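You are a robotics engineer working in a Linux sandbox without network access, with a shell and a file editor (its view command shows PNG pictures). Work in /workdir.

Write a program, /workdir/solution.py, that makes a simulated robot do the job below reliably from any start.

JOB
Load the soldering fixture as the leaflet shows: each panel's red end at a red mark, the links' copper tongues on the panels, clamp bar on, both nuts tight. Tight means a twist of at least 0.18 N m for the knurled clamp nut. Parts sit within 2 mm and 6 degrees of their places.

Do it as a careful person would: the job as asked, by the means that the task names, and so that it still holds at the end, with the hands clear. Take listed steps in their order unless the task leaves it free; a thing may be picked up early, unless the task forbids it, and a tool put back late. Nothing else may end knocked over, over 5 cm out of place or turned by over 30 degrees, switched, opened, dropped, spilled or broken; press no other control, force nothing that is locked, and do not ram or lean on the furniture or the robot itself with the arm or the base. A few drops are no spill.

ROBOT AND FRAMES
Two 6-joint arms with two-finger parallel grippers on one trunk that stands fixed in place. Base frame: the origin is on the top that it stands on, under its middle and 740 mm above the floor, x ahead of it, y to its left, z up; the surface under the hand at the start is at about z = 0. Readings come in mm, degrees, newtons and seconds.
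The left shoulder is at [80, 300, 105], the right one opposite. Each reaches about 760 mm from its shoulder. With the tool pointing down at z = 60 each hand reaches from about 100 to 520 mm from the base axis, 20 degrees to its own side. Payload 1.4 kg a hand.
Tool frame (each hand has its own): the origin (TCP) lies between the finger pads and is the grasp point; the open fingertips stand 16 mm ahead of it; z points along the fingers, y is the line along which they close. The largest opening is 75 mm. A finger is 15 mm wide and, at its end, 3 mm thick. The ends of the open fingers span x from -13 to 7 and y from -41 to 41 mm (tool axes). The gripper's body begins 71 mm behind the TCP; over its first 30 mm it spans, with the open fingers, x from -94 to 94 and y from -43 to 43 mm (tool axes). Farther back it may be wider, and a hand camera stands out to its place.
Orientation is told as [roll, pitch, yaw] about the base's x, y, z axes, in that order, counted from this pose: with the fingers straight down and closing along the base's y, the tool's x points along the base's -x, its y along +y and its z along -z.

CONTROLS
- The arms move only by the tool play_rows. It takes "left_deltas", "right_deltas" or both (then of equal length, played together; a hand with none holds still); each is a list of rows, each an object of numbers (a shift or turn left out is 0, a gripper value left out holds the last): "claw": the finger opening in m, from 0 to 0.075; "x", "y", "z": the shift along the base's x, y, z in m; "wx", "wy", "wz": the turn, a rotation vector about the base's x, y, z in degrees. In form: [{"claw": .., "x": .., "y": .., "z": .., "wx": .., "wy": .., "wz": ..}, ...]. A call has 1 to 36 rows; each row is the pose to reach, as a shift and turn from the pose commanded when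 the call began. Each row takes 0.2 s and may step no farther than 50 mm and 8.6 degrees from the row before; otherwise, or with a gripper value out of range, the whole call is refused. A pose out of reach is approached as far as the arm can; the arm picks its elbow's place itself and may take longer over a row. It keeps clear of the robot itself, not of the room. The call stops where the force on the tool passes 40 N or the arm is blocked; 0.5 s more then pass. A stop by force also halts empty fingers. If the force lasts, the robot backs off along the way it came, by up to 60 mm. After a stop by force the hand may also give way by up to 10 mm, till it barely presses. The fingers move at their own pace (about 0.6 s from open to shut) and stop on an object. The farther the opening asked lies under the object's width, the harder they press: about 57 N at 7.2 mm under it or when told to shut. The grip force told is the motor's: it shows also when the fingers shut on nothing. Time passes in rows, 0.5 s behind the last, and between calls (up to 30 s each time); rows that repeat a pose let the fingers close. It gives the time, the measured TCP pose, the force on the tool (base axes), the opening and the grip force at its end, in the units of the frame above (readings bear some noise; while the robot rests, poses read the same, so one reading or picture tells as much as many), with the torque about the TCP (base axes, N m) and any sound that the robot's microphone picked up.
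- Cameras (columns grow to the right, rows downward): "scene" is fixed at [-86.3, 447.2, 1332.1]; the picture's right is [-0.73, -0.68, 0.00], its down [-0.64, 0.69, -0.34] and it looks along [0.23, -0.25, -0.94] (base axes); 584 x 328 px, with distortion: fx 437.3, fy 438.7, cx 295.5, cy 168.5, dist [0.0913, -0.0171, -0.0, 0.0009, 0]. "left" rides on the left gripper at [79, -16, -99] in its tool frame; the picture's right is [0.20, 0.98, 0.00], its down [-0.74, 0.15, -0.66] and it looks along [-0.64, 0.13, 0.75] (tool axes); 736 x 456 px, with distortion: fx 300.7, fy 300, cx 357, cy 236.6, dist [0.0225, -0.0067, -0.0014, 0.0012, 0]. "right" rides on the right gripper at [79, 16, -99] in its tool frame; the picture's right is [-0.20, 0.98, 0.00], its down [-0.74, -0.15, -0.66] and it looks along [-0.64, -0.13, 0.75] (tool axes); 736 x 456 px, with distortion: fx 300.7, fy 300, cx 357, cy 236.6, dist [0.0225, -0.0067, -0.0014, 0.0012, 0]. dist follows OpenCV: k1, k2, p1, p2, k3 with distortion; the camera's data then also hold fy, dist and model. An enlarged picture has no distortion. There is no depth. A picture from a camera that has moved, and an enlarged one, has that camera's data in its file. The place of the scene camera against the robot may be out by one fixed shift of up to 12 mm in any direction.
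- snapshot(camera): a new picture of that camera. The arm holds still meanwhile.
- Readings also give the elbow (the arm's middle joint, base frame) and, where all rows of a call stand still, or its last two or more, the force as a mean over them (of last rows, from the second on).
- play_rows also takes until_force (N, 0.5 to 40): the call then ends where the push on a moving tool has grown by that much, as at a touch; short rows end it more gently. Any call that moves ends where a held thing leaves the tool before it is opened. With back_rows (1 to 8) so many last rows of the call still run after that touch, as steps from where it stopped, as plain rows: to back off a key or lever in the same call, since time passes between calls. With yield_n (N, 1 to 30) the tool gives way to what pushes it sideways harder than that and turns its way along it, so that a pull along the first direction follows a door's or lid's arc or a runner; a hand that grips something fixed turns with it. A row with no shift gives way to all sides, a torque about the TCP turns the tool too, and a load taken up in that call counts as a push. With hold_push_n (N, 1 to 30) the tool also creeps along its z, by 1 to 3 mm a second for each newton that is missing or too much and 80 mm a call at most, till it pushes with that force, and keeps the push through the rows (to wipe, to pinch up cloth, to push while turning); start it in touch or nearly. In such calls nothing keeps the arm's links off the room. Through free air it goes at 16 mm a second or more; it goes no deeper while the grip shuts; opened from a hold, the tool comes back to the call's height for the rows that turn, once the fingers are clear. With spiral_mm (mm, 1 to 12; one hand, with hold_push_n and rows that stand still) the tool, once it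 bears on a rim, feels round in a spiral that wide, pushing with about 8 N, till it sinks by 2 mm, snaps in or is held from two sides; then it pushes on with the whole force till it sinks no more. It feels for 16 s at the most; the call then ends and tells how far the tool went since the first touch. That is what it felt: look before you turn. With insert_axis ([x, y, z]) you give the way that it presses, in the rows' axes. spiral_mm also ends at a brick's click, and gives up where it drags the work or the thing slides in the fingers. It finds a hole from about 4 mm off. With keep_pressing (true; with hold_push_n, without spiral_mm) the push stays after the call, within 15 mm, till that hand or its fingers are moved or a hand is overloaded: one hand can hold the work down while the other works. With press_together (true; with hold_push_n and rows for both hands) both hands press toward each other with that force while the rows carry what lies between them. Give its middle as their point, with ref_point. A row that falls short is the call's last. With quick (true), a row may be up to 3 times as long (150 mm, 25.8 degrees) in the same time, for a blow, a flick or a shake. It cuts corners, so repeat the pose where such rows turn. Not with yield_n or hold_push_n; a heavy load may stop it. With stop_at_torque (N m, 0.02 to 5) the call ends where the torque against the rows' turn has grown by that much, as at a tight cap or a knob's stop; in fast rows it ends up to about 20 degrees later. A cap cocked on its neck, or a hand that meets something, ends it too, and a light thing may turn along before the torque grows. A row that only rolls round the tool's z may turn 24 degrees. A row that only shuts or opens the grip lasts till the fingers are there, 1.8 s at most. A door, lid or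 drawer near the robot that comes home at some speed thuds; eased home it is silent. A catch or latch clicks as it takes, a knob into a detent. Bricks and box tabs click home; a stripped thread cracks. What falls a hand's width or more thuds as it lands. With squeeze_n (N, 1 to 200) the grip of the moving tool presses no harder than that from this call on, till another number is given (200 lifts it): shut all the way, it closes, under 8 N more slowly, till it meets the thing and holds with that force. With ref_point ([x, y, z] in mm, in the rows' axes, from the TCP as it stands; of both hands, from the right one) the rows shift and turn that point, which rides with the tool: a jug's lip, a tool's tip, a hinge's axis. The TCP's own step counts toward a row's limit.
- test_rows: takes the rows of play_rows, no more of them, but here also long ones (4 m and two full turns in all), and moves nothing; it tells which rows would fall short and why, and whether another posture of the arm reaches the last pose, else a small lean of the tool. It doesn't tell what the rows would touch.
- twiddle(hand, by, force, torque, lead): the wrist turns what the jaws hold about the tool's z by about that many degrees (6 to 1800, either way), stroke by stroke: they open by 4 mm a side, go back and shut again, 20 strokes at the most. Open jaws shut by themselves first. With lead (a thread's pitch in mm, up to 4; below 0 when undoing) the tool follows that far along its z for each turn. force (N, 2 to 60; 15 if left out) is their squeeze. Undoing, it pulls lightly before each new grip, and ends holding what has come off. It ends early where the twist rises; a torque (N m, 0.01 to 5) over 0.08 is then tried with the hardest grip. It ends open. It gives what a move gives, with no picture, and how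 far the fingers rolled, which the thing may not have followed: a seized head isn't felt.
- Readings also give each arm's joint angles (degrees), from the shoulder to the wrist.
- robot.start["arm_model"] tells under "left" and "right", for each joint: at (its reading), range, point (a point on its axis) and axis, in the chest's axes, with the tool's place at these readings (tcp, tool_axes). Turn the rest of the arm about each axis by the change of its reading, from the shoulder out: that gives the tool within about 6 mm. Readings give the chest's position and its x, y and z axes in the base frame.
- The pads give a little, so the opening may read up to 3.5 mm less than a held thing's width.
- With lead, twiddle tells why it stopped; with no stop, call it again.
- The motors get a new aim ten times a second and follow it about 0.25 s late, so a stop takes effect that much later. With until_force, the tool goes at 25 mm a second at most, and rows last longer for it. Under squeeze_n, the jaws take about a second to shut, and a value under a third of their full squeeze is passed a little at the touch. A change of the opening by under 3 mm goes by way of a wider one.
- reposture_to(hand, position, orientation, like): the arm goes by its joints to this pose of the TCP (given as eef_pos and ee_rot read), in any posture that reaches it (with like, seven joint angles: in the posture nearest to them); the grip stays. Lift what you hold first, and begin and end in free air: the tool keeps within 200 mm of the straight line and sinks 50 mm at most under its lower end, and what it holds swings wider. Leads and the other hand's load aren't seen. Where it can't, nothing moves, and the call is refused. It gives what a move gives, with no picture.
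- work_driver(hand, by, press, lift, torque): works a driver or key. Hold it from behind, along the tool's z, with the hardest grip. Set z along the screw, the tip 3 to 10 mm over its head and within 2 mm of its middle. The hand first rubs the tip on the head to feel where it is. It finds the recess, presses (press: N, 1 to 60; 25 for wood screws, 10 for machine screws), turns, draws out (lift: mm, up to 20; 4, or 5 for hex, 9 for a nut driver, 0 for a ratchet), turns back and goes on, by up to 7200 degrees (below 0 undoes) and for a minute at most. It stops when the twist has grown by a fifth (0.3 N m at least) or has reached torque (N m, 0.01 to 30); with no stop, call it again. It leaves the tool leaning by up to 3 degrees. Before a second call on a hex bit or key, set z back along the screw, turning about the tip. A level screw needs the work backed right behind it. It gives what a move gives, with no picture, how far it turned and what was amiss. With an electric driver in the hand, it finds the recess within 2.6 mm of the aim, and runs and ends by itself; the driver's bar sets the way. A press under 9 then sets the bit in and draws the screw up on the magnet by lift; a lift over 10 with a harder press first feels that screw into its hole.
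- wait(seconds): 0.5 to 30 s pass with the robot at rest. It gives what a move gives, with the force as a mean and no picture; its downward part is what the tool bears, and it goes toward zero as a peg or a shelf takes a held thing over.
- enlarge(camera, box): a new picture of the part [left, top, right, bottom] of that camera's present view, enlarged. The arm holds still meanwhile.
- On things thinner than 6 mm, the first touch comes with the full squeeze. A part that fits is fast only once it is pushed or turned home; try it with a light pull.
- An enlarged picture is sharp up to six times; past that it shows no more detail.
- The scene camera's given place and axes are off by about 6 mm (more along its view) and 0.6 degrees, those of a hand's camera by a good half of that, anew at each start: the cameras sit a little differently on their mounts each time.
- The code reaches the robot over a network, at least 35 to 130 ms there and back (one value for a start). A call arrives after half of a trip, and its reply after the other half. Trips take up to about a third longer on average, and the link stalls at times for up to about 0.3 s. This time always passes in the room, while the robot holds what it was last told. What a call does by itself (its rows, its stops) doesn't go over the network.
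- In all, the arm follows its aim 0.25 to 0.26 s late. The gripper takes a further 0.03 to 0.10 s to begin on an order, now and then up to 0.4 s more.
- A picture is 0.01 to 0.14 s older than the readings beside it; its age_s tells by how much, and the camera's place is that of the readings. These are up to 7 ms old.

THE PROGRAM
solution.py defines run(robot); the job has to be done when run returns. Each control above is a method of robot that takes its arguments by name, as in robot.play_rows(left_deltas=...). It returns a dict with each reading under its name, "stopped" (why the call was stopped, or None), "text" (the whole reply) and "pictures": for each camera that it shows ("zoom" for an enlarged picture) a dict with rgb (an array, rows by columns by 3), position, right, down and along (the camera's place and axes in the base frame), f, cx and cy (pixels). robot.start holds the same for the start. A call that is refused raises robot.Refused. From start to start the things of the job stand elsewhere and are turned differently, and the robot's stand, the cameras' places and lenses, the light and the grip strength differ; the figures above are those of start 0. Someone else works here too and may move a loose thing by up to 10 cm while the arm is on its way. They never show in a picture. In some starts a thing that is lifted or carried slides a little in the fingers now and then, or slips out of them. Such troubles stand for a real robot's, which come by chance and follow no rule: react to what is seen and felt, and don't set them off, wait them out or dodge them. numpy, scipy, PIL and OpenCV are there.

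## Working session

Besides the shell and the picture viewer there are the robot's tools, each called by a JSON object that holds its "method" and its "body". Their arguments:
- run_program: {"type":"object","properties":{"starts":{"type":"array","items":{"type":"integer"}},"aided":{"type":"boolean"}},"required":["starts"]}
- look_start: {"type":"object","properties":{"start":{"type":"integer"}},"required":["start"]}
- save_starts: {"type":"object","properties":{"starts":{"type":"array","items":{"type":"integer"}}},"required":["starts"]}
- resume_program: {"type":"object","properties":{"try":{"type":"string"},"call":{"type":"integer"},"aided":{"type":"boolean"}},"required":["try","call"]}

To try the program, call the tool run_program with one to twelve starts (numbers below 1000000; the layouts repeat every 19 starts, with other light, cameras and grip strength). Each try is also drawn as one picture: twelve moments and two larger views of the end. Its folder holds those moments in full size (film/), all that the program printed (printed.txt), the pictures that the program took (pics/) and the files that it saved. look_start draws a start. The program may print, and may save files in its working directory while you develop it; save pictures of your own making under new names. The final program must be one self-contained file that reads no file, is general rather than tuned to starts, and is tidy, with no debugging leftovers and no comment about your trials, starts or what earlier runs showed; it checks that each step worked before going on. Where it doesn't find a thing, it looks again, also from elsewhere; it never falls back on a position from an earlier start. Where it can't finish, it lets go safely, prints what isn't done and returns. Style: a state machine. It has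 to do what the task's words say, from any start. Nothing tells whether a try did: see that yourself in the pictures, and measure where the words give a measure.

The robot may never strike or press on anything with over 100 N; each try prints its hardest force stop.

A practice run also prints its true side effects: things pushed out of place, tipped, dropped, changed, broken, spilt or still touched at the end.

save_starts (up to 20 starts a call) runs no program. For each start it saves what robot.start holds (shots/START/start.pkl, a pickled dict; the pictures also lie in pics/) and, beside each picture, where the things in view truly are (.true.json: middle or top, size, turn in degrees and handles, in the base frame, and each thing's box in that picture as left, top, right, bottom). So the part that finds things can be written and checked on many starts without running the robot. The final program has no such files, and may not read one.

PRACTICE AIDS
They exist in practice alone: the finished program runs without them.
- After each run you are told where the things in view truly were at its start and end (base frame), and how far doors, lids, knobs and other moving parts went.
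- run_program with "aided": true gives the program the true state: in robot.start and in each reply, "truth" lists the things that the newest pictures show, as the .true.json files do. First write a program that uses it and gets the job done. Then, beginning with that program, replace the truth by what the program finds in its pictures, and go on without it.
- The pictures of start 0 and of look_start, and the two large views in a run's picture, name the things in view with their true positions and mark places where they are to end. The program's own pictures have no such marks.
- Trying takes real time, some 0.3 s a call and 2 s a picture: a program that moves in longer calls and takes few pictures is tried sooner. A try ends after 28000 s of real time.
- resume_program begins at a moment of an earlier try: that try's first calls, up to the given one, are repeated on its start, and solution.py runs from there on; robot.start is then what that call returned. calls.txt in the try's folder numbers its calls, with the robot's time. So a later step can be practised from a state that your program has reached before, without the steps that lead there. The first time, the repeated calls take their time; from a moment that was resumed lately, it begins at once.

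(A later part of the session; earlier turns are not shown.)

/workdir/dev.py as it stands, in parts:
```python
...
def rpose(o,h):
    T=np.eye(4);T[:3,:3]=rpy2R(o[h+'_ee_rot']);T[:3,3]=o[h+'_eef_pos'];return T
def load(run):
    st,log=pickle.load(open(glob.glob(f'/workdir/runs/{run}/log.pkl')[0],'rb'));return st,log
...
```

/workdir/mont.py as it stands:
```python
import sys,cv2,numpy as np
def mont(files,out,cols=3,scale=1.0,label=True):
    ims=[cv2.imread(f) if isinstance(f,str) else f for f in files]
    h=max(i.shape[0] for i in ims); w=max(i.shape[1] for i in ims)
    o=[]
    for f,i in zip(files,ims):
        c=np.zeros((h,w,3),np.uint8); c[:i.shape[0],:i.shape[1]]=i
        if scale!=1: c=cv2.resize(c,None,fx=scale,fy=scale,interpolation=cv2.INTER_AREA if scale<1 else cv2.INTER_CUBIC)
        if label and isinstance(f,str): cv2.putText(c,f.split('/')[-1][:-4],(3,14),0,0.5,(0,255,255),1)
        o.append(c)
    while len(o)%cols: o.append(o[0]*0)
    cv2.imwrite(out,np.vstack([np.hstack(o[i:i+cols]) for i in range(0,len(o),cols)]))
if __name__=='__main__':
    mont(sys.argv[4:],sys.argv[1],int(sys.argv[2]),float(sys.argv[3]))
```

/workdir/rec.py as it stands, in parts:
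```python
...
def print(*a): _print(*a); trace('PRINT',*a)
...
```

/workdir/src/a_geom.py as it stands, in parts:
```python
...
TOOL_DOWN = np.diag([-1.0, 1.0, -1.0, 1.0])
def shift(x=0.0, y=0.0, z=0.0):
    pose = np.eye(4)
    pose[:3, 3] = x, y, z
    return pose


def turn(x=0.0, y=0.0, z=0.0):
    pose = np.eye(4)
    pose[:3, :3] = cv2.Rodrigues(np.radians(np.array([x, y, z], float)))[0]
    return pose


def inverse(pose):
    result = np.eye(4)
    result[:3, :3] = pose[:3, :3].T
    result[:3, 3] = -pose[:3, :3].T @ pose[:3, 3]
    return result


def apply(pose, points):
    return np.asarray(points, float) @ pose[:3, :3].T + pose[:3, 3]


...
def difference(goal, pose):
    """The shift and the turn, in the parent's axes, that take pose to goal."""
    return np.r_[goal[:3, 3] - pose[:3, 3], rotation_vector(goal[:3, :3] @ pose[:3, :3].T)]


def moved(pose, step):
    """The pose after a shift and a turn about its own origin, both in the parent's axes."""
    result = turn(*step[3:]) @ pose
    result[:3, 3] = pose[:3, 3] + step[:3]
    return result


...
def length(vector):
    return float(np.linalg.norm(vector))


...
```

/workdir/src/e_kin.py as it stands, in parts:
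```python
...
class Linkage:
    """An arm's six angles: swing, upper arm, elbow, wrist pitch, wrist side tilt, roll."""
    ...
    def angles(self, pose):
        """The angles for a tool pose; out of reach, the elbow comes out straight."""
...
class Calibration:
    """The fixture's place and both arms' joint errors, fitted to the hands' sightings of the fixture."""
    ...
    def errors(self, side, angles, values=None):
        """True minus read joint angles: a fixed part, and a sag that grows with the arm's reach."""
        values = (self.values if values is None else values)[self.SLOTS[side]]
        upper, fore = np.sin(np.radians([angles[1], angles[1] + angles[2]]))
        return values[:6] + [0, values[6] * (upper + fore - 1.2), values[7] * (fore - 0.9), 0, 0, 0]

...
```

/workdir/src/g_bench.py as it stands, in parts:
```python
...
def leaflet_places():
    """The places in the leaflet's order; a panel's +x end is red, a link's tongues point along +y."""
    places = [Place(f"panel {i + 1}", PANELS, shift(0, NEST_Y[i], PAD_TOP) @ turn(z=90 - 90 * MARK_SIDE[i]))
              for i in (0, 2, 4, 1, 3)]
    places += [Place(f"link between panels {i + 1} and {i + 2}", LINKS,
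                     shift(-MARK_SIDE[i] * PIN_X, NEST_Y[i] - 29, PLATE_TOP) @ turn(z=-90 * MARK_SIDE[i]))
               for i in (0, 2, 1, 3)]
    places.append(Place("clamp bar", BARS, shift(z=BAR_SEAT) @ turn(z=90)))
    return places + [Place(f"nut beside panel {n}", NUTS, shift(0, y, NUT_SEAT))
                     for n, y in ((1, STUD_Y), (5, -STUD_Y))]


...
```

View /workdir/view/m.png

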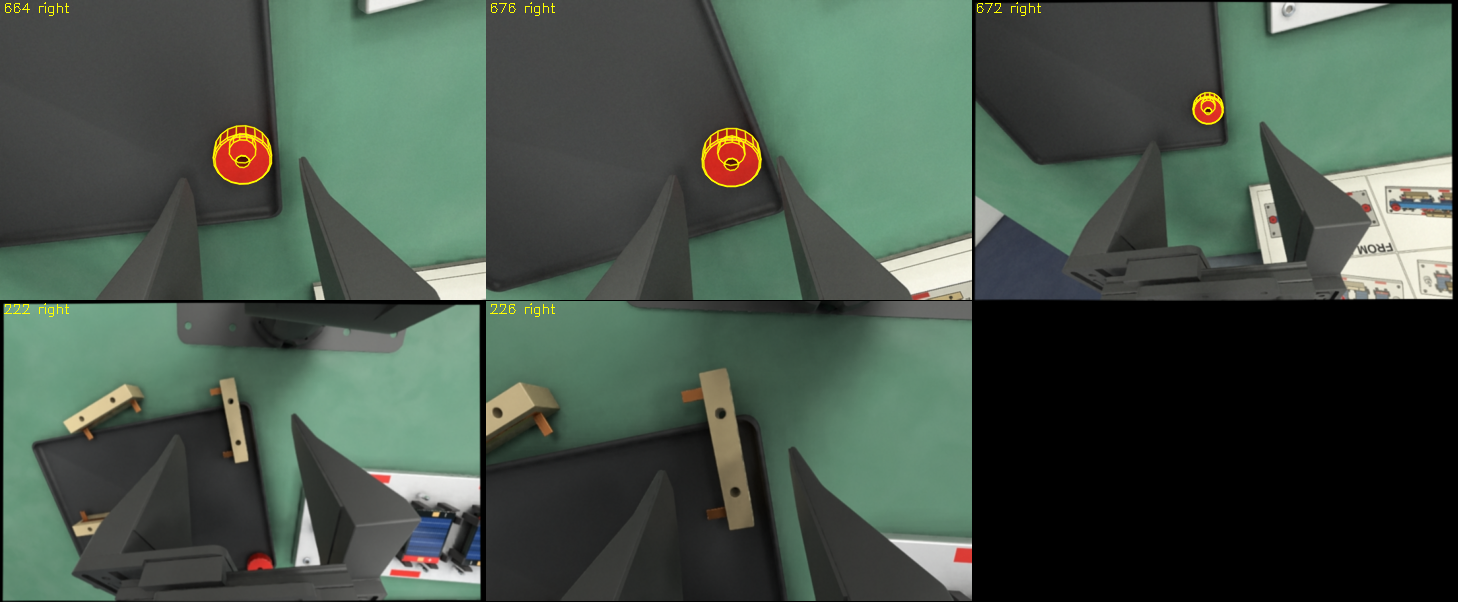

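View /workdir/runs/022_start5/film.png

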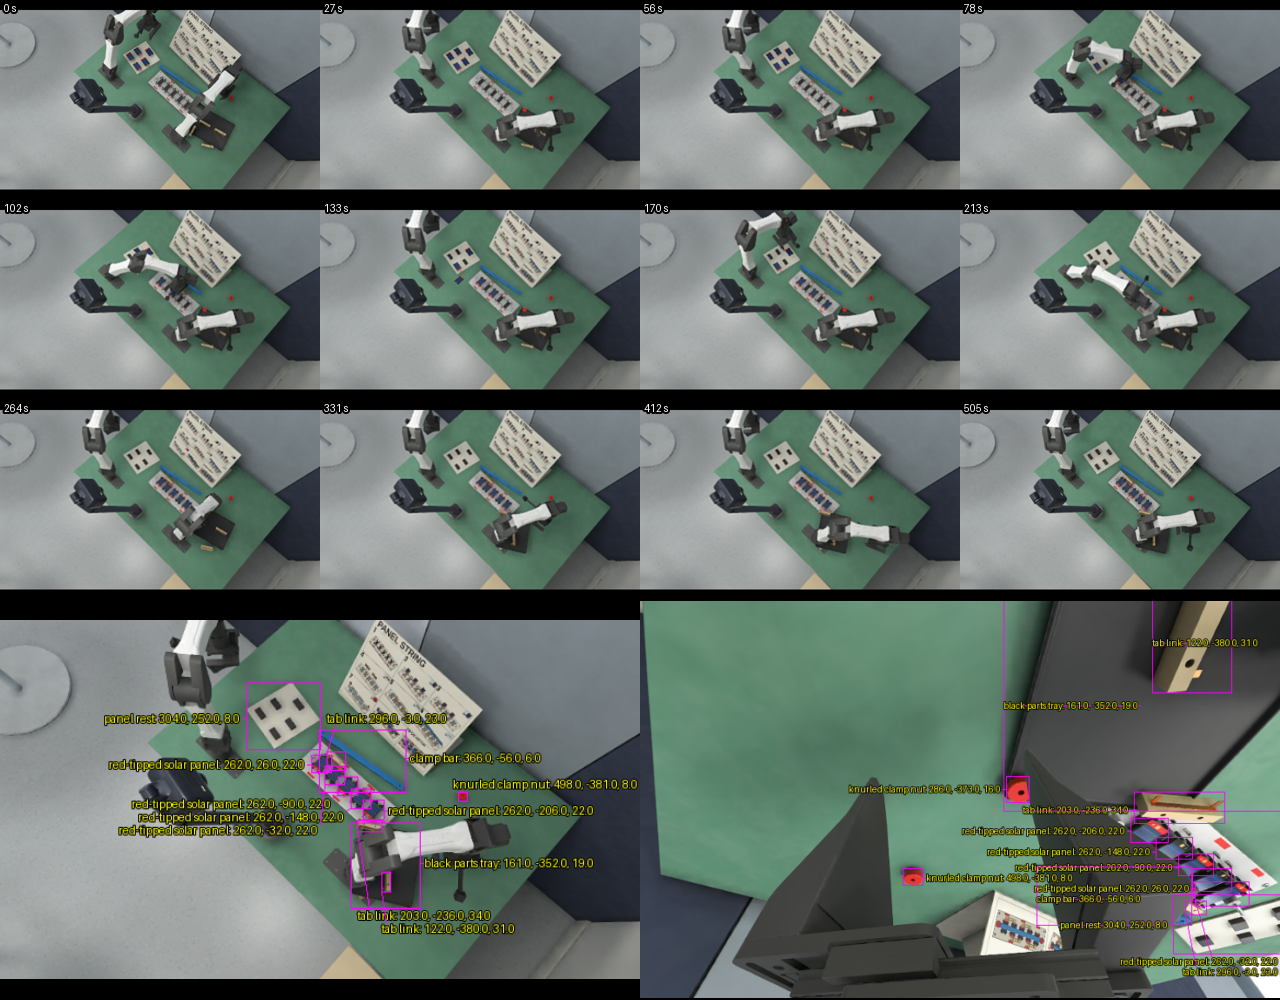

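```bash
cd /workdir && python3 - <<'E'
from dev import *
st,log=load('022_start5')
for i in range(227,238):
    n,_,k,o,_=log[i]
    print(i,n,len(k.get('right_deltas',[])),o.get('right_eef_pos'),o.get('right_ee_rot'),o.get('right_force'),o.get('right_wrist_torque'),o.get('right_grip_width'),o.get('right_joint angles'),[l for l in o['text'].splitlines() if not l.startswith(('left','right_','chest','time','right j'))][:3] if n=='play_rows' else '')
    if n=='play_rows' and i in (230,231): print(np.array([[r[c] for c in 'x y z wx wy wz'.split()] for r in k['right_deltas']])[[0,1,2,-1]]*[1000,1000,1000,1,1,1])
print([t for t in st['truth'] if 'tray' in t['name'] or 'link' in t['name']])
for s in range(19):
    T=json.load(open(glob.glob(f'shots/{s}/**/*scene.true.json',recursive=True)[0])) if glob.glob(f'shots/{s}/**/*scene.true.json',recursive=True) else None
    if s==0: print(type(T), glob.glob('shots/0/*'))
E
ls runs/022_start5/film
```

```text
227 play_rows 2 [163.7, -339.7, 34.5] [1.9, 27.9, 11.2] [4.1, -1.2, -0.4] [0.02, 0.06, 0.02] 28.3 [-5.8, 5.6, 0.0, 132.3, 69.6, 96.1, -15.1] []
228 play_rows 1 [163.0, -339.8, 34.4] [1.8, 27.9, 11.1] [0.4, 0.0, 0.1] [0.01, -0.02, 0.02] 11.3 [-5.9, 5.4, 0.0, 132.5, 69.5, 96.1, -15.1] []
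229 play_rows 2 [163.4, -338.5, 76.2] [2.5, 28.1, 11.6] [-1.0, 0.0, -4.3] [0.17, 0.2, 0.03] 11.3 [-5.8, 0.9, 0.0, 126.6, 80.2, 95.7, -15.3] []
230 play_rows 18 [221.0, -214.7, 50.9] [-17.1, 3.7, -81.5] [-7.1, -26.6, 4.0] [-0.11, 0.59, 2.16] 22.0 [10.2, -2.8, 0.0, 127.8, 72.0, 86.0, 90.5] []
[[   3.16    6.66   -2.22   -0.88   -1.3    -3.27]
 [   9.99   20.24   -6.41   -2.38   -3.71   -9.88]
 [  17.47   34.1   -10.18   -3.57   -5.86  -16.54]
 [ 140.84  211.51    9.15   -2.51    4.7  -102.63]]
231 play_rows 7 [208.4, -225.1, 53.1] [-18.5, 0.1, -79.4] [-1.6, -2.4, 1.0] [0.17, 0.16, 0.22] 20.2 [11.1, -4.6, 0.0, 128.6, 74.5, 89.8, 90.5] ['right hand out of reach, approached as far as the arm can: row 3 (row 3: joint 6 at its end (1 is at the shoulder); short by 20.0 mm and 5.0 degrees)', 'stops so far: 1, the hardest at 57 N', 'stopped in row 3 (right hand): the force on the tool passed its limit at 57 N (the readings are from after the stop); the commanded pose is now the measured one']
[[  8.92   9.13  -1.62   2.25  -1.7   -1.96]
 [ 26.48  27.09  -2.94   6.99  -4.84  -5.62]
 [ 43.38  44.52  -1.78  11.99  -7.59  -8.94]
 [ 83.11  87.68  12.35  26.59 -13.03 -15.98]]
232 play_rows 1 [213.3, -218.2, 49.1] [-17.9, 0.9, -83.3] [2.5, -2.4, 1.5] [-0.01, 0.02, 0.09] 30.6 [11.2, -4.1, 0.0, 129.1, 72.9, 87.8, 94.0] ['stops so far: 1, the hardest at 57 N']
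233 play_rows 2 [220.9, -214.4, 70.3] [-16.3, 2.1, -84.4] [0.8, 0.9, -0.8] [-0.02, -0.06, -0.01] 30.4 [10.9, -5.7, 0.0, 125.2, 76.6, 86.5, 94.4] ['stops so far: 1, the hardest at 57 N']
234 play_rows 1 [220.5, -213.0, 81.9] [-16.2, 2.4, -84.7] [0.1, -0.1, -1.3] [-0.02, -0.06, 0.04] 74.6 [10.9, -6.6, 0.0, 123.3, 79.2, 86.1, 94.7] ['stops so far: 1, the hardest at 57 N']
235 snapshot 0 None None None None None None 
236 play_rows 8 [200.0, -151.1, 136.5] [-0.2, 2.8, -47.8] [-0.1, -0.6, -1.7] [0.01, -0.03, -0.04] 74.6 [32.3, -13.9, 0.0, 114.7, 79.9, 87.3, 80.1] ['stops so far: 1, the hardest at 57 N']
237 snapshot 0 None None None None None None 
[{'name': 'tab link', 'centre': [163.0, -348.0, 16.0], 'size': [72.0, 23.0, 22.0], 'yaw': 13.0, 'tilt': 0, 'foot_top_z': [5.0, 27.0]}, {'name': 'tab link', 'centre': [162.0, -465.0, 11.0], 'size': [72.0, 23.0, 22.0], 'yaw': 120.0, 'tilt': 0, 'foot_top_z': [0.0, 22.0]}, {'name': 'tab link', 'centre': [246.0, -369.0, 15.0], 'size': [72.0, 23.0, 22.0], 'yaw': -77.0, 'tilt': 0, 'foot_top_z': [4.0, 26.0]}, {'name': 'tab link', 'centre': [270.0, -472.0, 15.0], 'size': [72.0, 23.0, 22.0], 'yaw': -77.0, 'tilt': 0, 'foot_top_z': [4.0, 26.0]}, {'name': 'black parts tray', 'centre': [260.0, -420.0, 5.0], 'size': [230.0, 190.0, 10.0], 'yaw': -77.0, 'tilt': 0, 'foot_top_z': [0.0, 10.0]}]
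<class 'dict'> ['shots/0/start.pkl', 'shots/0/pics']
00_0s.png
01_27s.png
02_56s.png
03_78s.png
04_102s.png
05_133s.png
06_170s.png
07_213s.png
08_264s.png
09_331s.png
10_412s.png
11_505s.png
```

```bash
cd /workdir && python3 - <<'E'
from dev import *
ims=[]
for s in range(19):
    things={}
    for f in glob.glob(f'shots/{s}/pics/*.true.json'):
        T=json.load(open(f))
        L=[v for v in T.values() if isinstance(v,list)][0]
        for t in L: things[t['name'],tuple(t['centre'])]=t
    tray=[t for t in things.values() if 'tray' in t['name']][0]
    P=shift(*tray['centre'][:2])@turn(z=tray['yaw'])
    im=np.full((290,290,3),(110,150,100),np.uint8)
    px=lambda p:(np.array(p)[...,:2]*(.75,-.75)+145).astype(np.int32)
    cv2.rectangle(im,px((-115,-95)),px((115,95)),(40,40,40),-1);cv2.rectangle(im,px((-111,-91)),px((111,91)),(90,90,90),-1)
    for t in things.values():
        Q=inverse(P)@shift(*t['centre'][:2])@turn(z=t['yaw'])
        if 'link' in t['name']:
            Q=Q@turn(z=180)@shift(y=-5.4)
            for x0,x1,y0,y1,c in ((-36,36,-6,6,(150,200,230)),(26,31,6,17,(40,120,220)),(-31,-26,6,17,(40,120,220))):
                cv2.fillPoly(im,[px(apply(Q,[(x0,y0,0),(x1,y0,0),(x1,y1,0),(x0,y1,0)]))],c)
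        elif 'nut' in t['name']: cv2.circle(im,px(Q[:3,3]),10,(0,0,255),-1)
        else: continue
        cv2.putText(im,'%d/%d'%(t['foot_top_z'][0],t['tilt']),px(Q[:3,3])+(6,-8),0,.35,(255,255,255))
    cv2.putText(im,str(s),(3,14),0,.5,(0,255,255));im[0]=im[:,0]=0;ims.append(im)
ims.append(ims[0]*0)
cv2.imwrite('view/m.png',np.vstack([np.hstack(ims[i:i+5]) for i in range(0,20,5)]))
E
```

```text
(no output)
```

View /workdir/view/m.png

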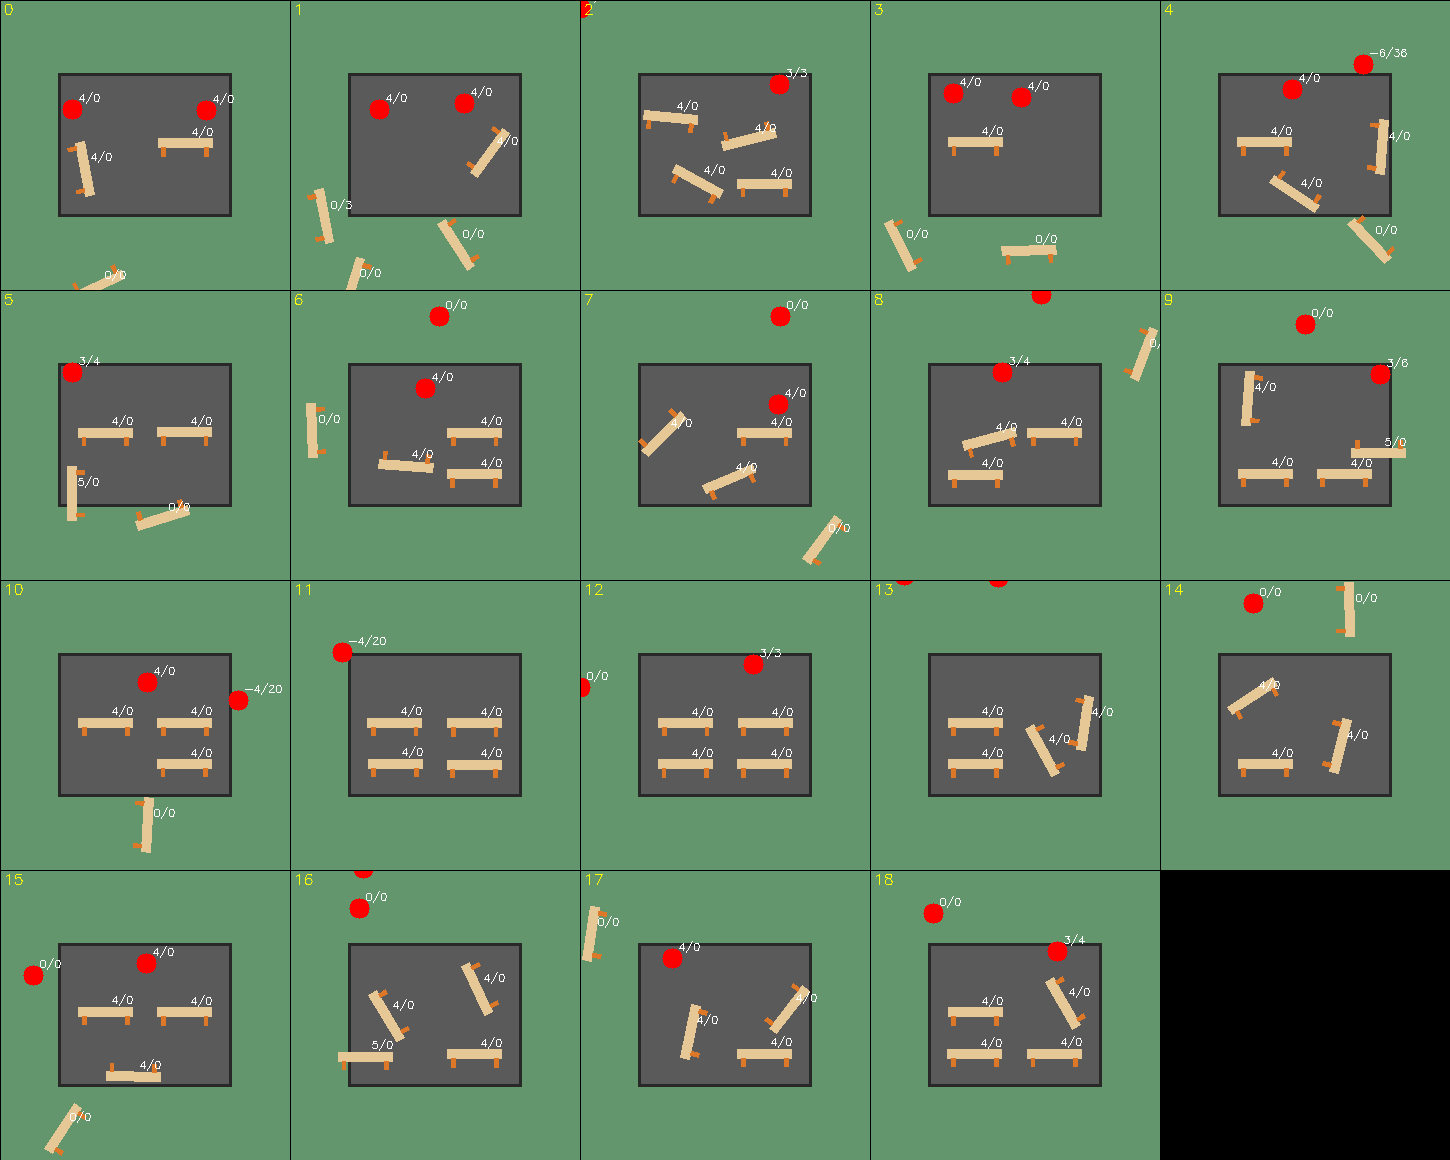

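```bash
cd /workdir && awk '$1>=45 && $1<=75' runs/022_start1/trace.txt | grep -v "calib\|STATE\|seen \(nut\|clamp\|link\)" | cut -c1-150; grep -n "not found" runs/022_start1/trace.txt;  awk '$1>=160 && $1<=200' runs/022_start1/trace.txt | grep -v "calib\|STATE\|seen" | cut -c1-150
```

```text
46 at grasp [-0.5 0.7 1.3 -0. 0.1 0. ] [ 1.6 -1.6 0. ]
47 closed 35.30 [-0.5 0.9 1.2 0. 0.1 0. ] [ 3.5 -2.6 -0.6] 20.60
51 fixture v50 (261.9 -188.1 -1.0 y0.4 t0.2) sh0.89 n323 m241 d[-1.3 -0.8 -1. -0.1 0.2 0. ]
51 held v50 (264.3 -71.5 35.7 y-179.2 t1.3) sh0.96 n163 m151 d[-0.1 -0. 1.7 -0.9 0.2 0.4]
51 seat [-2.4 -0.1 16.1 -1.4 0.1 0.5] 2.63 0 [ 1.6 -3.7 1.8]
53 fixture v52 (262.2 -188.2 -0.3 y0.2 t0.2) sh0.91 n347 m275 d[-0.9 -0.8 -0.3 -0.2 0. -0. ]
53 held v52 (260.6 -71.1 24.7 y-179.7 t0.5) sh0.98 n159 m151 d[ 0.1 0. 0.1 0. -0.1 0. ]
53 seat [ 1.1 -1. 5.3 -0.5 -0.3 0.1] 1.53 0 [ 2.3 -2.9 -0.7]
55 fixture v54 (264.3 -187.2 -0.7 y0.5 t0.1) sh0.92 n338 m282 d[ 1.2 0.2 -0.7 -0.1 0.1 0.2]
55 held v54 (261.9 -71.2 28.2 y-179.6 t0.4) sh0.96 n161 m147 d[ 0. 0. 0. -0. 0. -0.]
55 seat [ 1.5 -0. 8.9 0.3 -0.1 -0.1] 1.50 0 [ 4.7 -6.6 -0.2]
57 fixture v56 (263.3 -187.3 -1.1 y0.5 t0.0) sh0.93 n343 m291 d[ 0.2 0.1 -1.1 0. 0. 0.2]
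57 held v56 (260.9 -71.7 30.5 y-179.7 t0.5) sh0.96 n165 m151 d[-0. 0. -0. -0. 0. 0.]
57 seat [ 1.5 0.4 11.7 0.5 -0.1 -0.1] 1.57 0 [-2.3 4.2 -1.1]
59 fixture v58 (264.1 -186.9 -1.1 y0.4 t0.0) sh0.93 n341 m291 d[ 1. 0.5 -1.1 0. 0. 0.2]
59 held v58 (263.2 -71.6 29.6 y-179.7 t0.4) sh0.96 n167 m153 d[ 0. 0. 0. 0. 0. -0.]
59 seat [ 0.1 0.7 10.6 0.4 0.2 -0.1] 0.77 0 [-5.3 5.9 -1.5]
61 fixture v60 (264.2 -187.3 -1.1 y0.5 t0.1) sh0.94 n346 m298 d[ 1.1 0.1 -1.1 0. 0.1 0.2]
61 held v60 (263.1 -71.7 27.6 y-179.7 t0.1) sh0.97 n168 m158 d[ 0. 0. 0. 0. -0. 0.]
61 seat [ 0.2 0.4 8.6 0.2 0.1 -0.2] 0.52 0 [-0.1 1. -0.4]
63 fixture v62 (264.3 -187.4 -0.9 y0.5 t0.1) sh0.92 n333 m273 d[ 1.2 -0. -0.9 -0.1 -0. 0.3]
63 held v62 (262.8 -71.5 19.0 y-179.4 t0.0) sh0.97 n156 m148 d[-0.1 -0. -0.1 -0.1 0. 0. ]
63 seat [ 0.4 0.1 0. -0.1 -0. 0.1] 0.42 1 [-0.1 -1.8 2.3]
66 fixture v65 (263.2 -187.3 -0.9 y0.4 t0.1) sh0.89 n353 m269 d[ 0.1 0.1 -0.9 0. 0.1 0.2]
66 verify v65 (262.0 -71.5 19.2 y-179.5 t0.2) sh0.98 n159 m153 d[ 0.4 0.2 0.1 0.1 -0.2 0.1]
66 plan panel 3 right (262.1 127.0 11.6 y-115.2 t0.3)->(263.1 -187.4 20.0 y-179.7 t0.0) lean14 True c10
67 reach ['left hand out of reach, approached as far as the arm can: row 2 (row 2: joint 4 at its end (1 is at the shoulder); short by 7.0 mm and 0.0 
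67 PRINT Setback with the panel 3: the left hand cannot get there.
169:101 PRINT A panel was not found.
741:780 PRINT A nut was not found.
161 fixture v160 (262.8 -187.0 -1.5 y0.6 t0.4) sh0.87 n306 m212 d[-0.8 0.1 -1.5 -0.4 0.1 0.3]
161 held v160 (263.5 -301.8 27.2 y-179.3 t0.4) sh0.97 n175 m165 d[ 0.1 -0. 0.1 0. -0.1 -0. ]
161 seat [ 0.6 -1.1 8. -0. -0.2 0. ] 1.26 0 [ 1.5 -0.6 0.7]
163 fixture v162 (263.5 -187.4 -1.5 y0.3 t0.3) sh0.88 n307 m221 d[-0.1 -0.2 -1.5 -0.3 0.1 0. ]
163 held v162 (263.5 -302.9 19.4 y-179.4 t0.5) sh0.93 n163 m139 d[-0.1 0. -0.1 0. 0. -0. ]
163 seat [ 0.7 -0.4 0.3 0.1 -0. 0.2] 0.87 1 [-1. 0.8 3. ]
166 fixture v165 (262.6 -187.6 -0.9 y0.4 t0.4) sh0.85 n318 m210 d[-1. -0.4 -0.9 -0.3 0.3 0. ]
166 verify v165 (262.8 -303.1 20.0 y-179.4 t0.6) sh0.97 n167 m155 d[ 0.7 -0.4 0.2 0.1 -0.2 0.2]
166 plan panel 2 left (302.9 211.9 11.9 y64.5 t0.2)->(263.3 -129.2 20.0 y0.3 t0.0) lean0 True c7
170 approach [0.1 0.3 1.3] left (303.0 212.2 13.2 y64.3 t0.6)->(263.3 -129.2 20.0 y0.3 t0.0) lean0 True c5
172 pregrasp v171 (302.5 212.2 13.0 y64.4 t0.6) sh0.99 n193 m189 d[-0.2 0.5 -0.2 0.2 0. 0. ]
174 at grasp [ 0.3 0.2 -0. -0. -0. 0. ] [-0.3 0.1 0.7]
175 closed 35.30 [ 0.5 0.1 2.1 -0. -0. -0.2] [ 0.2 -0.5 0.5] 21.40
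179 fixture v178 (264.0 -187.9 1.9 y0.6 t0.5) sh0.91 n523 m417 d[ 0.4 -0.8 1.9 -0.5 0. 0.3]
179 held v178 (263.8 -127.4 32.8 y0.2 t1.2) sh0.94 n160 m137 d[ 0.1 0. 2. 0.5 0.2 -0.1]
179 seat [ 0.6 2. 12.3 1.4 0.3 -0.3] 2.21 0 [ 3.4 -8.9 0.8]
181 fixture v180 (261.8 -188.4 0.6 y0.3 t0.3) sh0.90 n518 m406 d[-1.8 -1.3 0.6 -0.3 -0. -0. ]
181 held v180 (262.0 -130.1 29.7 y0.0 t0.1) sh0.93 n156 m134 d[-0.1 -0. -0.1 0.1 0.1 -0. ]
181 seat [ 0.5 0.1 9.4 0.4 -0. -0.3] 0.69 0 [ 2.1 -2.5 0.5]
183 fixture v182 (261.7 -188.1 0.2 y0.4 t0.4) sh0.89 n524 m396 d[-1.9 -1.1 0.2 -0.3 -0.1 0. ]
183 held v182 (260.9 -130.2 20.1 y0.4 t0.6) sh0.92 n146 m122 d[0. 0. 0. 0. 0. 0.]
183 seat [-0.3 -0.2 0.2 -0.2 -0.2 0.1] 0.39 1 [ 2.7 -4.3 2. ]
186 fixture v185 (261.8 -188.0 0.0 y0.3 t0.2) sh0.90 n541 m425 d[-1.8 -1. 0. -0.2 -0.1 -0.1]
186 verify v185 (261.2 -130.1 19.9 y0.4 t0.1) sh0.94 n164 m142 d[-0.3 -0.2 0.1 0.2 -0. 0.1]
186 plan panel 4 right (317.0 104.4 18.0 y64.4 t0.9)->(263.9 -245.0 20.0 y0.4 t0.0) lean14 True c10
187 reach ['left hand out of reach, approached as far as the arm can: row 2 (row 2: joint 4 at its end (1 is at the shoulder); short by 11.0 mm and 0.
187 PRINT Setback with the panel 4: the left hand cannot get there.
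```

```bash
cd /workdir && awk '$1>=215 && $1<=690' runs/022_start4/trace.txt | grep "plan\|approach \|PRINT\|pregrasp" | cut -c1-150 | sed 's/between panels//; s/Setback with the//'
```

```text
229 plan link  3 and 4 right (201.7 -345.0 12.7 y-116.6 t3.6)->(305.3 -21.6 12.0 y88.2 t0.0) lean0 True c2
245 approach [-2.7 -7.2 -1.3] right (199.0 -352.2 11.5 y-114.9 t1.4)->(305.3 -21.6 12.0 y88.2 t0.0) lean0 True c4
247 pregrasp v246 (198.8 -352.8 11.7 y-115.0 t1.4) sh0.97 n111 m105 d[ 0.6 -0. 0.2 0. -0. -0. ]
262 plan link  2 and 3 right (316.6 -277.0 3.6 y105.0 t0.8)->(227.9 38.6 12.0 y-91.8 t0.0) lean0 True c2
266 PRINT  link  2 and 3: the part is not where it was.
270 plan link  2 and 3 right (265.8 -298.4 8.7 y99.2 t2.0)->(227.9 38.6 12.0 y-91.8 t0.0) lean0 True c2
272 approach [-1.7 -1.2 2.4] right (264.2 -299.7 11.1 y99.0 t1.8)->(227.9 38.6 12.0 y-91.8 t0.0) lean0 True c2
274 pregrasp v273 (264.0 -300.5 10.0 y98.9 t0.6) sh0.95 n105 m92 d[-0.8 0.3 -1.1 1.1 -0.2 -0.1]
290 plan link  4 and 5 right (278.8 -455.8 12.9 y-174.1 t0.4)->(223.5 -77.9 12.0 y-91.9 t0.0) lean0 True c1
293 approach [-2.4 -4.4 -3.9] right (276.4 -460.2 9.1 y5.2 t1.9)->(140.0 -180.0 0.0 y-30.0 t0.0) lean0 False c8
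295 pregrasp v294 (276.7 -459.3 7.4 y5.4 t1.4) sh0.92 n99 m80 d[ 0.4 0.9 -1.6 -0.8 0.6 0.2]
361 plan link  4 and 5 right (140.0 -180.0 0.0 y-30.0 t0.0)->(223.5 -77.9 12.0 y-91.9 t0.0) lean0 True c3
363 PRINT  link  4 and 5: the right hand cannot get there.
366 PRINT  link  4 and 5: the right hand cannot get there.
424 plan link  4 and 5 right (138.2 -180.0 8.4 y-30.4 t0.4)->(223.5 -77.9 12.0 y-91.9 t0.0) lean14 True c16
425 PRINT  link  4 and 5: the right hand cannot get there.
428 PRINT  link  4 and 5: the right hand cannot get there.
486 plan link  4 and 5 right (138.0 -179.7 8.5 y-30.1 t0.5)->(223.5 -77.9 12.0 y-91.9 t0.0) lean14 True c11
487 PRINT  link  4 and 5: the right hand cannot get there.
547 plan link  4 and 5 left (137.7 -179.1 8.4 y-30.3 t0.5)->(223.5 -77.9 12.0 y-91.9 t0.0) lean14 True c18
555 approach [ 3. -1.7 -6.1] left (140.7 -180.8 2.3 y-30.1 t0.4)->(223.5 -77.9 12.0 y-91.9 t0.0) lean14 True c17
557 pregrasp v556 (141.2 -180.9 2.0 y-30.2 t0.9) sh0.98 n106 m102 d[ 0.5 0.2 -0.3 -0.5 0.2 -0.1]
584 plan clamp bar right (438.0 -131.5 -0.8 y91.8 t0.1)->(266.0 7.5 23.0 y88.1 t0.0) lean0 True c4
587 approach [-0.5 -9.1 0.4] right (437.5 -140.6 -0.3 y91.5 t0.2)->(266.0 7.5 23.0 y88.1 t0.0) lean0 True c2
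589 pregrasp v588 (438.2 -140.6 -2.9 y91.3 t0.5) sh1.00 n114 m113 d[-0. -0.6 -2.6 -0.5 0.2 -0.1]
615 plan nut beside panel 1 right (398.6 -297.9 0.7 y-0.0 t2.5)->(160.0 20.0 0.0 y60.0 t0.0) lean0 False c10
619 PRINT  nut beside panel 1: the part is not where it was.
623 plan nut beside panel 1 right (339.4 -327.3 4.0 y0.5 t0.8)->(360.0 60.0 0.0 y-60.0 t0.0) lean0 False c9
625 approach [-0.8 -0.3 1.1] right (338.6 -327.7 5.1 y0.3 t1.6)->(360.0 60.0 0.0 y-60.0 t0.0) lean0 False c9
627 pregrasp v626 (339.2 -327.0 5.0 y0.3 t1.4) sh1.00 n54 m54 d[ 0.6 0.6 -0.1 -0.2 0.4 -0. ]
638 plan nut beside panel 1 left (360.0 60.0 0.0 y-60.0 t0.0)->(271.2 165.4 35.0 y-31.9 t0.0) lean0 True c6
639 PRINT  nut beside panel 1: the right hand cannot get there.
644 plan nut beside panel 1 right (383.2 -416.6 3.6 y-0.5 t34.9)->(360.0 60.0 0.0 y0.0 t0.0) lean13 False c32
647 approach [-4.6 -0.4 0. ] right (378.5 -417.1 3.6 y-1.9 t33.2)->(360.0 60.0 0.0 y0.0 t0.0) lean11 False c29
650 pregrasp v649 (378.8 -416.6 3.1 y-1.9 t33.9) sh0.97 n56 m52 d[ 0.4 0.5 -0.2 -0. 0.8 0.1]
663 plan nut beside panel 1 left (360.0 60.0 0.0 y0.0 t0.0)->(271.2 165.4 35.0 y-31.9 t0.0) lean0 True c6
667 approach [13.3 1.4 1.8] left (373.3 61.4 1.8 y1.4 t27.2)->(271.2 165.4 35.0 y-16.9 t0.0) lean5 True c4
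670 pregrasp v669 (370.7 59.9 -0.2 y1.3 t27.2) sh0.39 n21 m-46 d[-3.2 -1.2 -0.9 0.1 -0. -0.1]
670 PRINT  nut beside panel 1: the part does not lie under the hand as it seemed to.
674 plan nut beside panel 1 left (362.8 61.7 13.7 y0.5 t1.6)->(271.2 165.4 35.0 y-31.9 t0.0) lean0 True c4
676 approach [ 12.5 1.4 -12.4] left (375.4 63.1 1.3 y1.7 t28.3)->(271.2 165.4 35.0 y-1.9 t0.0) lean6 True c6
679 pregrasp v678 (370.9 60.0 0.5 y1.6 t28.4) sh0.32 n17 m-57 d[-4.5 -2.9 1. 0.1 -0.1 -0.1]
679 PRINT  nut beside panel 1: the part does not lie under the hand as it seemed to.
683 plan nut beside panel 1 left (362.5 62.5 14.6 y-0.4 t1.2)->(271.2 165.4 35.0 y-31.9 t0.0) lean0 True c4
685 approach [ 13.1 1.5 -13.2] left (375.7 64.1 1.4 y2.4 t27.2)->(271.2 165.4 35.0 y-31.9 t0.0) lean5 True c6
688 pregrasp v687 (370.6 59.1 -0.7 y2.6 t27.3) sh0.35 n19 m-54 d[-5.8 -4.6 -0.1 0.1 -0.2 0.2]
688 PRINT  nut beside panel 1: the part does not lie under the hand as it seemed to.
```

```bash
cd /workdir && grep "mount\| calib \|calibrate\| find" runs/022_start4/trace.txt | cut -c1-150 | awk 'NR<16 || /right/'; grep -h "mount" runs/022_start[015]/trace.txt; for r in 0 1 5; do grep " calib " runs/022_start$r/trace.txt | tail -1; done
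```

```text
2 mount left 25 [ 3.7 -0.9 -3. -0. -0.1 0. ]
4 mount right 25 [ 5.3 0.7 -2.8 0.1 -0.1 -0. ]
7 find v6 (265.6 7.6 4.8 y4.5 t5.3) sh0.99 n459 m451
9 calibrate v8 (250.4 26.2 -4.1 y4.5 t6.1) sh0.98 n887 m850
9 calib left [-0. -0. -0.1 -0.1 -0.3 -0. ] [284.4 19.7 4.7] [-0. -0.3 -0.5 -3.2 4.5 -0. -0. -0. ]
11 calibrate v10 (289.2 24.7 -0.5 y4.8 t0.6) sh1.00 n848 m842
11 calib left [-0.1 -0.3 -0.1 -0.4 -0. -0.3] [285.3 17.8 0.5] [-0.1 -0.3 -0.5 -3.6 4.1 -4.2 0. -0. ]
13 calibrate v12 (285.5 19.6 -0.9 y0.6 t0.4) sh0.97 n773 m717
13 calib left [ 0.1 -0.5 0.2 -0.4 0.7 -0. ] [284.5 18.6 1. ] [-0.1 -0.4 -0.4 -3.5 4.1 -3.7 0.1 -0. ]
16 calibrate v15 (253.4 32.2 4.8 y3.2 t3.8) sh1.00 n934 m924
16 calib right [ 2. 0.4 0.8 -0.9 1.7 -0.1] [267.8 11.9 -2.4] [-1.8 1.9 -1.8 3. -1.6 -3.7 0.1 -0.1]
18 calibrate v17 (269.3 11.6 1.3 y-2.3 t0.8) sh0.99 n844 m824
18 calib right [ 0.1 0.1 -0.3 0.2 1.2 -0. ] [267.1 11.6 -2.6] [-1.9 1.9 -1.7 3. -1.3 -3.9 -0.2 -0.1]
20 calibrate v19 (269.7 10.3 -4.0 y-2.9 t0.2) sh0.97 n644 m608
20 calib right [-0.8 0.9 2.4 -0.3 0.4 0.7] [266.5 10.3 -2.8] [-1.8 1.7 -1.7 3.4 -1.3 -4.1 -0. -0.1]
218 calib right [ 1.4 -1.1 0.5 -0.8 1. -0.4] [266.7 8.6 -1.8] [-2.3 1.7 -1.7 3.5 -1.3 -2.6 0.1 -0.1]
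255 calib right [ 0.9 -0.3 0.5 0.4 1.1 -0.7] [266.5 8.4 -1.8] [-2.4 1.7 -1.8 3.5 -1.2 -2.5 0.1 -0.1]
281 calib right [ 1.9 -1.6 -0.3 -0.2 1. -0.3] [265.8 7.8 -1.9] [-2.5 1.5 -1.5 3.5 -1.2 -2.5 0.2 -0. ]
2 mount left 25 [ 1.1 0.1 2.4 -0. 0. -0. ]
4 mount right 25 [ 3.1 1. -0.6 0.1 -0. 0. ]
2 mount left 25 [ 4.4 -0.5 3.4 -0.2 -0. 0.1]
4 mount right 25 [-0.2 -1.4 2.9 -0.1 0. 0.1]
2 mount left 25 [ 0.2 2.7 2.6 -0.2 -0.1 0.1]
4 mount right 25 [-6. -0.3 2.8 0. 0. 0. ]
848 calib right [ 0.8 -0.5 0.2 1. 0.5 0.2] [259.6 60.7 0.5] [ 0.2 -0.2 0.7 -0.1 -0.7 -2.3 0.6 0.2]
627 calib right [ 0.4 -0.9 -0.6 0.8 -1.2 -0.4] [ 262.9 -188. 0.3] [-0.4 -0.3 0.5 -0.6 2.4 1.3 0.9 0. ]
187 calib right [-0.2 -1.4 -0.6 -0.5 -1.5 -0.6] [265.1 -96.1 -0.6] [-0.1 -0.3 0.2 -0.4 -2. 2.4 0.3 0.4]
```

```bash
cd /workdir && cat > t_cal.py <<'E'
from dev import *
FY={0:60,5:-90,4:10,1:-190}
def data(run,fy):
    st,log=load(run);rd=dict(st);out={'left':[],'right':[]};parts={'left':[],'right':[]}
    L={s:Linkage(st['arm_model'][s],st['chest position']) for s in out}
    for i,e in enumerate(log):
        rd.update(e[3])
        for tag,pose,args,vp in e[4]:
            s=e[1]['side'];a=L[s].angles(rpose(rd,s))
            if tag in('fixture','calibrate','find'):
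                out[s].append((i,a,inverse(e[1]['mount']@pose),rpose(rd,s),np.array(rd[s+'_joint angles'])))
            if tag=='pregrasp':
                w=vp@pose;tr=[t for t in e[3].get('truth',[]) if {'PANEL':'solar','LINK':'link','NUT':'nut','BAR':'none'}[args[0]] in t['name']]
                if tr:
                    t=min(tr,key=lambda t:length(w[:2,3]-t['centre'][:2]));T=shift(*t['centre'][:2],t['foot_top_z'][0])@turn(z=t['yaw']+180)@shift(y=-5.4*(args[0]=='LINK'))
                    if not t['tilt']: parts[s].append((i,a,e[1]['mount']@pose,T))
    return L,out,parts
if __name__=='__main__':
  for s,fy in FY.items():
    L,D,_=data('022_start%d'%s,fy)
    for side in D:
        E=np.array([L[side].angles(shift(262,fy)@T)-a for i,a,T,r,j in D[side]])
        P=np.array([difference(shift(262,fy)@T,r) for i,a,T,r,j in D[side]])
        print(s,side,len(E),'joint err',np.median(E,0),'sd',E.std(0),'tcp err',np.median(P,0)[:3].round(0))
E
python3 t_cal.py
```

```text
0 left 56 joint err [ 0.78  0.43 -0.19  1.03 -0.45 -0.95] sd [0.18 0.13 0.28 0.15 0.19 0.14] tcp err [-1.  5. -1.]
0 right 30 joint err [-0.15 -0.15  0.6  -0.08 -0.75 -2.42] sd [0.18 0.12 0.26 0.16 0.18 0.18] tcp err [-1. -3. -1.]
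5 left 20 joint err [ 0.21 -1.52  2.91 -2.05 -1.09  4.2 ] sd [0.36 0.28 0.78 0.49 0.26 0.31] tcp err [-3. -1. -3.]
5 right 21 joint err [ 1.07 -0.17  0.15 -0.64 -2.27  1.7 ] sd [0.19 0.26 0.2  0.22 0.38 0.12] tcp err [ 3.  1. -0.]
4 left 79 joint err [-3.61 -2.94  2.35 -3.96  4.01 -1.21] sd [0.29 0.87 0.62 0.45 0.39 0.29] tcp err [ 1. -6. -1.]
4 right 25 joint err [-1.78  1.53 -1.45  3.55 -0.98 -1.36] sd [0.18 0.27 0.53 0.36 0.15 0.17] tcp err [  8. -16.  -1.]
1 left 26 joint err [-0.39  0.77 -0.4   0.46  1.03 -4.24] sd [0.16 0.23 0.44 0.33 0.1  0.17] tcp err [ 3. -2. -3.]
1 right 76 joint err [-0.68 -0.88  0.86 -0.69  2.5   1.23] sd [0.26 0.26 0.24 0.28 0.37 0.29] tcp err [-3.  2. -2.]
```

```bash
cd /workdir && cat > t_cal2.py <<'E'
from t_cal import *
from scipy.optimize import least_squares
C=Calibration()
def err(a,v): 
    w=np.zeros(19);w[3:11]=v[:8];return C.errors('left',a,w)
R=[]
for s,fy in FY.items():
    L,D,PP=data('022_start%d'%s,fy)
    for side in D:
        l=L[side];d=[]
        for x in D[side]:
            if all(abs(x[1]-y[1]).max()>8 for y in d): d.append(x)
        def res(v,mount):
            M=moved(np.eye(4),v[8:14]*mount)
            r=[difference(shift(262,fy)@T,l.pose(a+err(a,v))@M)/C.SIGHTING_DOUBT for i,a,T,_,_ in d]
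            r+=[difference(T,l.pose(a+err(a,v))@M@P)[:3]/1.5 for i,a,P,T in PP[side]]
            return np.concatenate(r+[v/np.r_[[5]*6,1,1,1,1,1,.4,.4,.4]])
        for m in (0,1):
            o=least_squares(res,np.zeros(14),args=(m,),loss='soft_l1');print(s,side,len(d),len(PP[side]),o.x.round(1),'rms %.2f'%np.sqrt(np.mean(o.fun**2)))
        R.append((l,o.x))
pickle.dump([x for l,x in R],open('/tmp/cal.pkl','wb'))
for x,y,z in itertools.product((250,330,400),(0,150,300),(20,120)):
    E=[]
    for l,v in R:
        P=shift(x,y*np.sign(l.base[1]),z)@TOOL_DOWN;a=l.angles(P);E.append(difference(l.pose(a+err(a,v)),P)[:3])
    print(x,y,z,np.sqrt(np.mean(np.square(E),0)))
E
python3 t_cal2.py
```

```text
0 left 17 8 [ 0.8  0.4 -0.2  1.  -0.5 -0.9  0.6  0.8  0.   0.   0.   0.   0.   0. ] rms 1.00
0 left 17 8 [ 0.8  0.5 -0.3  1.1 -0.6 -1.   0.5  0.7  0.3  0.5  0.4 -0.1 -0.  -0.1] rms 0.98
0 right 12 7 [-0.1 -0.1  0.4 -0.  -0.7 -2.5  0.6  0.5  0.   0.   0.   0.   0.   0. ] rms 0.74
0 right 12 7 [-0.1 -0.   0.3  0.  -0.8 -2.5  0.5  0.4  0.2  0.3  0.2 -0.1  0.  -0. ] rms 0.72
5 left 8 5 [ 0.4 -1.4  1.7 -1.3 -1.2  4.1  1.5  1.9  0.   0.   0.   0.   0.   0. ] rms 1.14
5 left 8 5 [ 0.3 -1.3  1.7 -1.3 -1.1  4.2  1.6  1.6 -0.   0.1 -0.1  0.2 -0.2 -0. ] rms 1.09
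5 right 7 3 [ 1.1  0.   0.  -0.5 -1.8  1.7  0.4  0.4  0.   0.   0.   0.   0.   0. ] rms 1.00
5 right 7 3 [ 0.8  0.1  0.  -0.4 -1.7  1.9  0.3  0.4 -0.3  0.8 -0.3  0.3 -0.2 -0.1] rms 0.92
4 left 16 12 [-3.4 -2.8  2.8 -3.9  4.  -1.3  2.  -3.5  0.   0.   0.   0.   0.   0. ] rms 1.98
4 left 16 12 [-3.3 -2.2  4.2 -5.9  4.2 -1.3  1.5 -1.4 -0.4 -1.4 -9.5  0.1 -0.3  0.1] rms 1.98
4 right 6 5 [-1.7  1.7 -1.5  3.3 -0.9 -1.5 -0.6  0.1  0.   0.   0.   0.   0.   0. ] rms 3.36
4 right 6 5 [-1.5  1.7 -1.6  3.  -0.6 -1.7 -0.7  0.2  3.5 -0.5  0.2 -0.   0.6  0.1] rms 3.04
1 left 6 3 [-0.3  0.8 -0.5  0.5  0.9 -4.2  0.1  0.3  0.   0.   0.   0.   0.   0. ] rms 0.57
1 left 6 3 [-0.3  0.8 -0.6  0.6  1.  -4.2  0.1  0.3 -0.4 -0.1  0.1  0.  -0.1  0. ] rms 0.54
1 right 18 7 [-0.8 -0.6  0.9 -0.7  2.5  1.3  1.2  0.1  0.   0.   0.   0.   0.   0. ] rms 0.88
1 right 18 7 [-0.8 -0.4  0.9 -0.8  2.6  1.3  1.1  0.1  0.3 -0.1 -0.9  0.3 -0.1  0. ] rms 0.83
250 0 20 [2.84 4.89 3.55]
250 0 120 [2.39 5.4  3.8 ]
250 150 20 [1.72 4.02 3.25]
250 150 120 [2.18 4.11 3.73]
250 300 20 [3.02 3.8  3.25]
250 300 120 [3.7  3.79 3.82]
330 0 20 [2.32 6.3  4.2 ]
330 0 120 [1.51 7.04 4.22]
330 150 20 [1.63 4.83 3.11]
330 150 120 [1.85 5.07 3.48]
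330 300 20 [3.09 4.   2.66]
330 300 120 [3.68 4.02 3.15]
400 0 20 [1.43 8.01 5.2 ]
400 0 120 [10.41 12.55 11.77]
400 150 20 [1.72 6.   3.65]
400 150 120 [2.02 6.36 3.8 ]
400 300 20 [3.48 4.85 3.  ]
400 300 120 [4.11 4.89 3.29]
```

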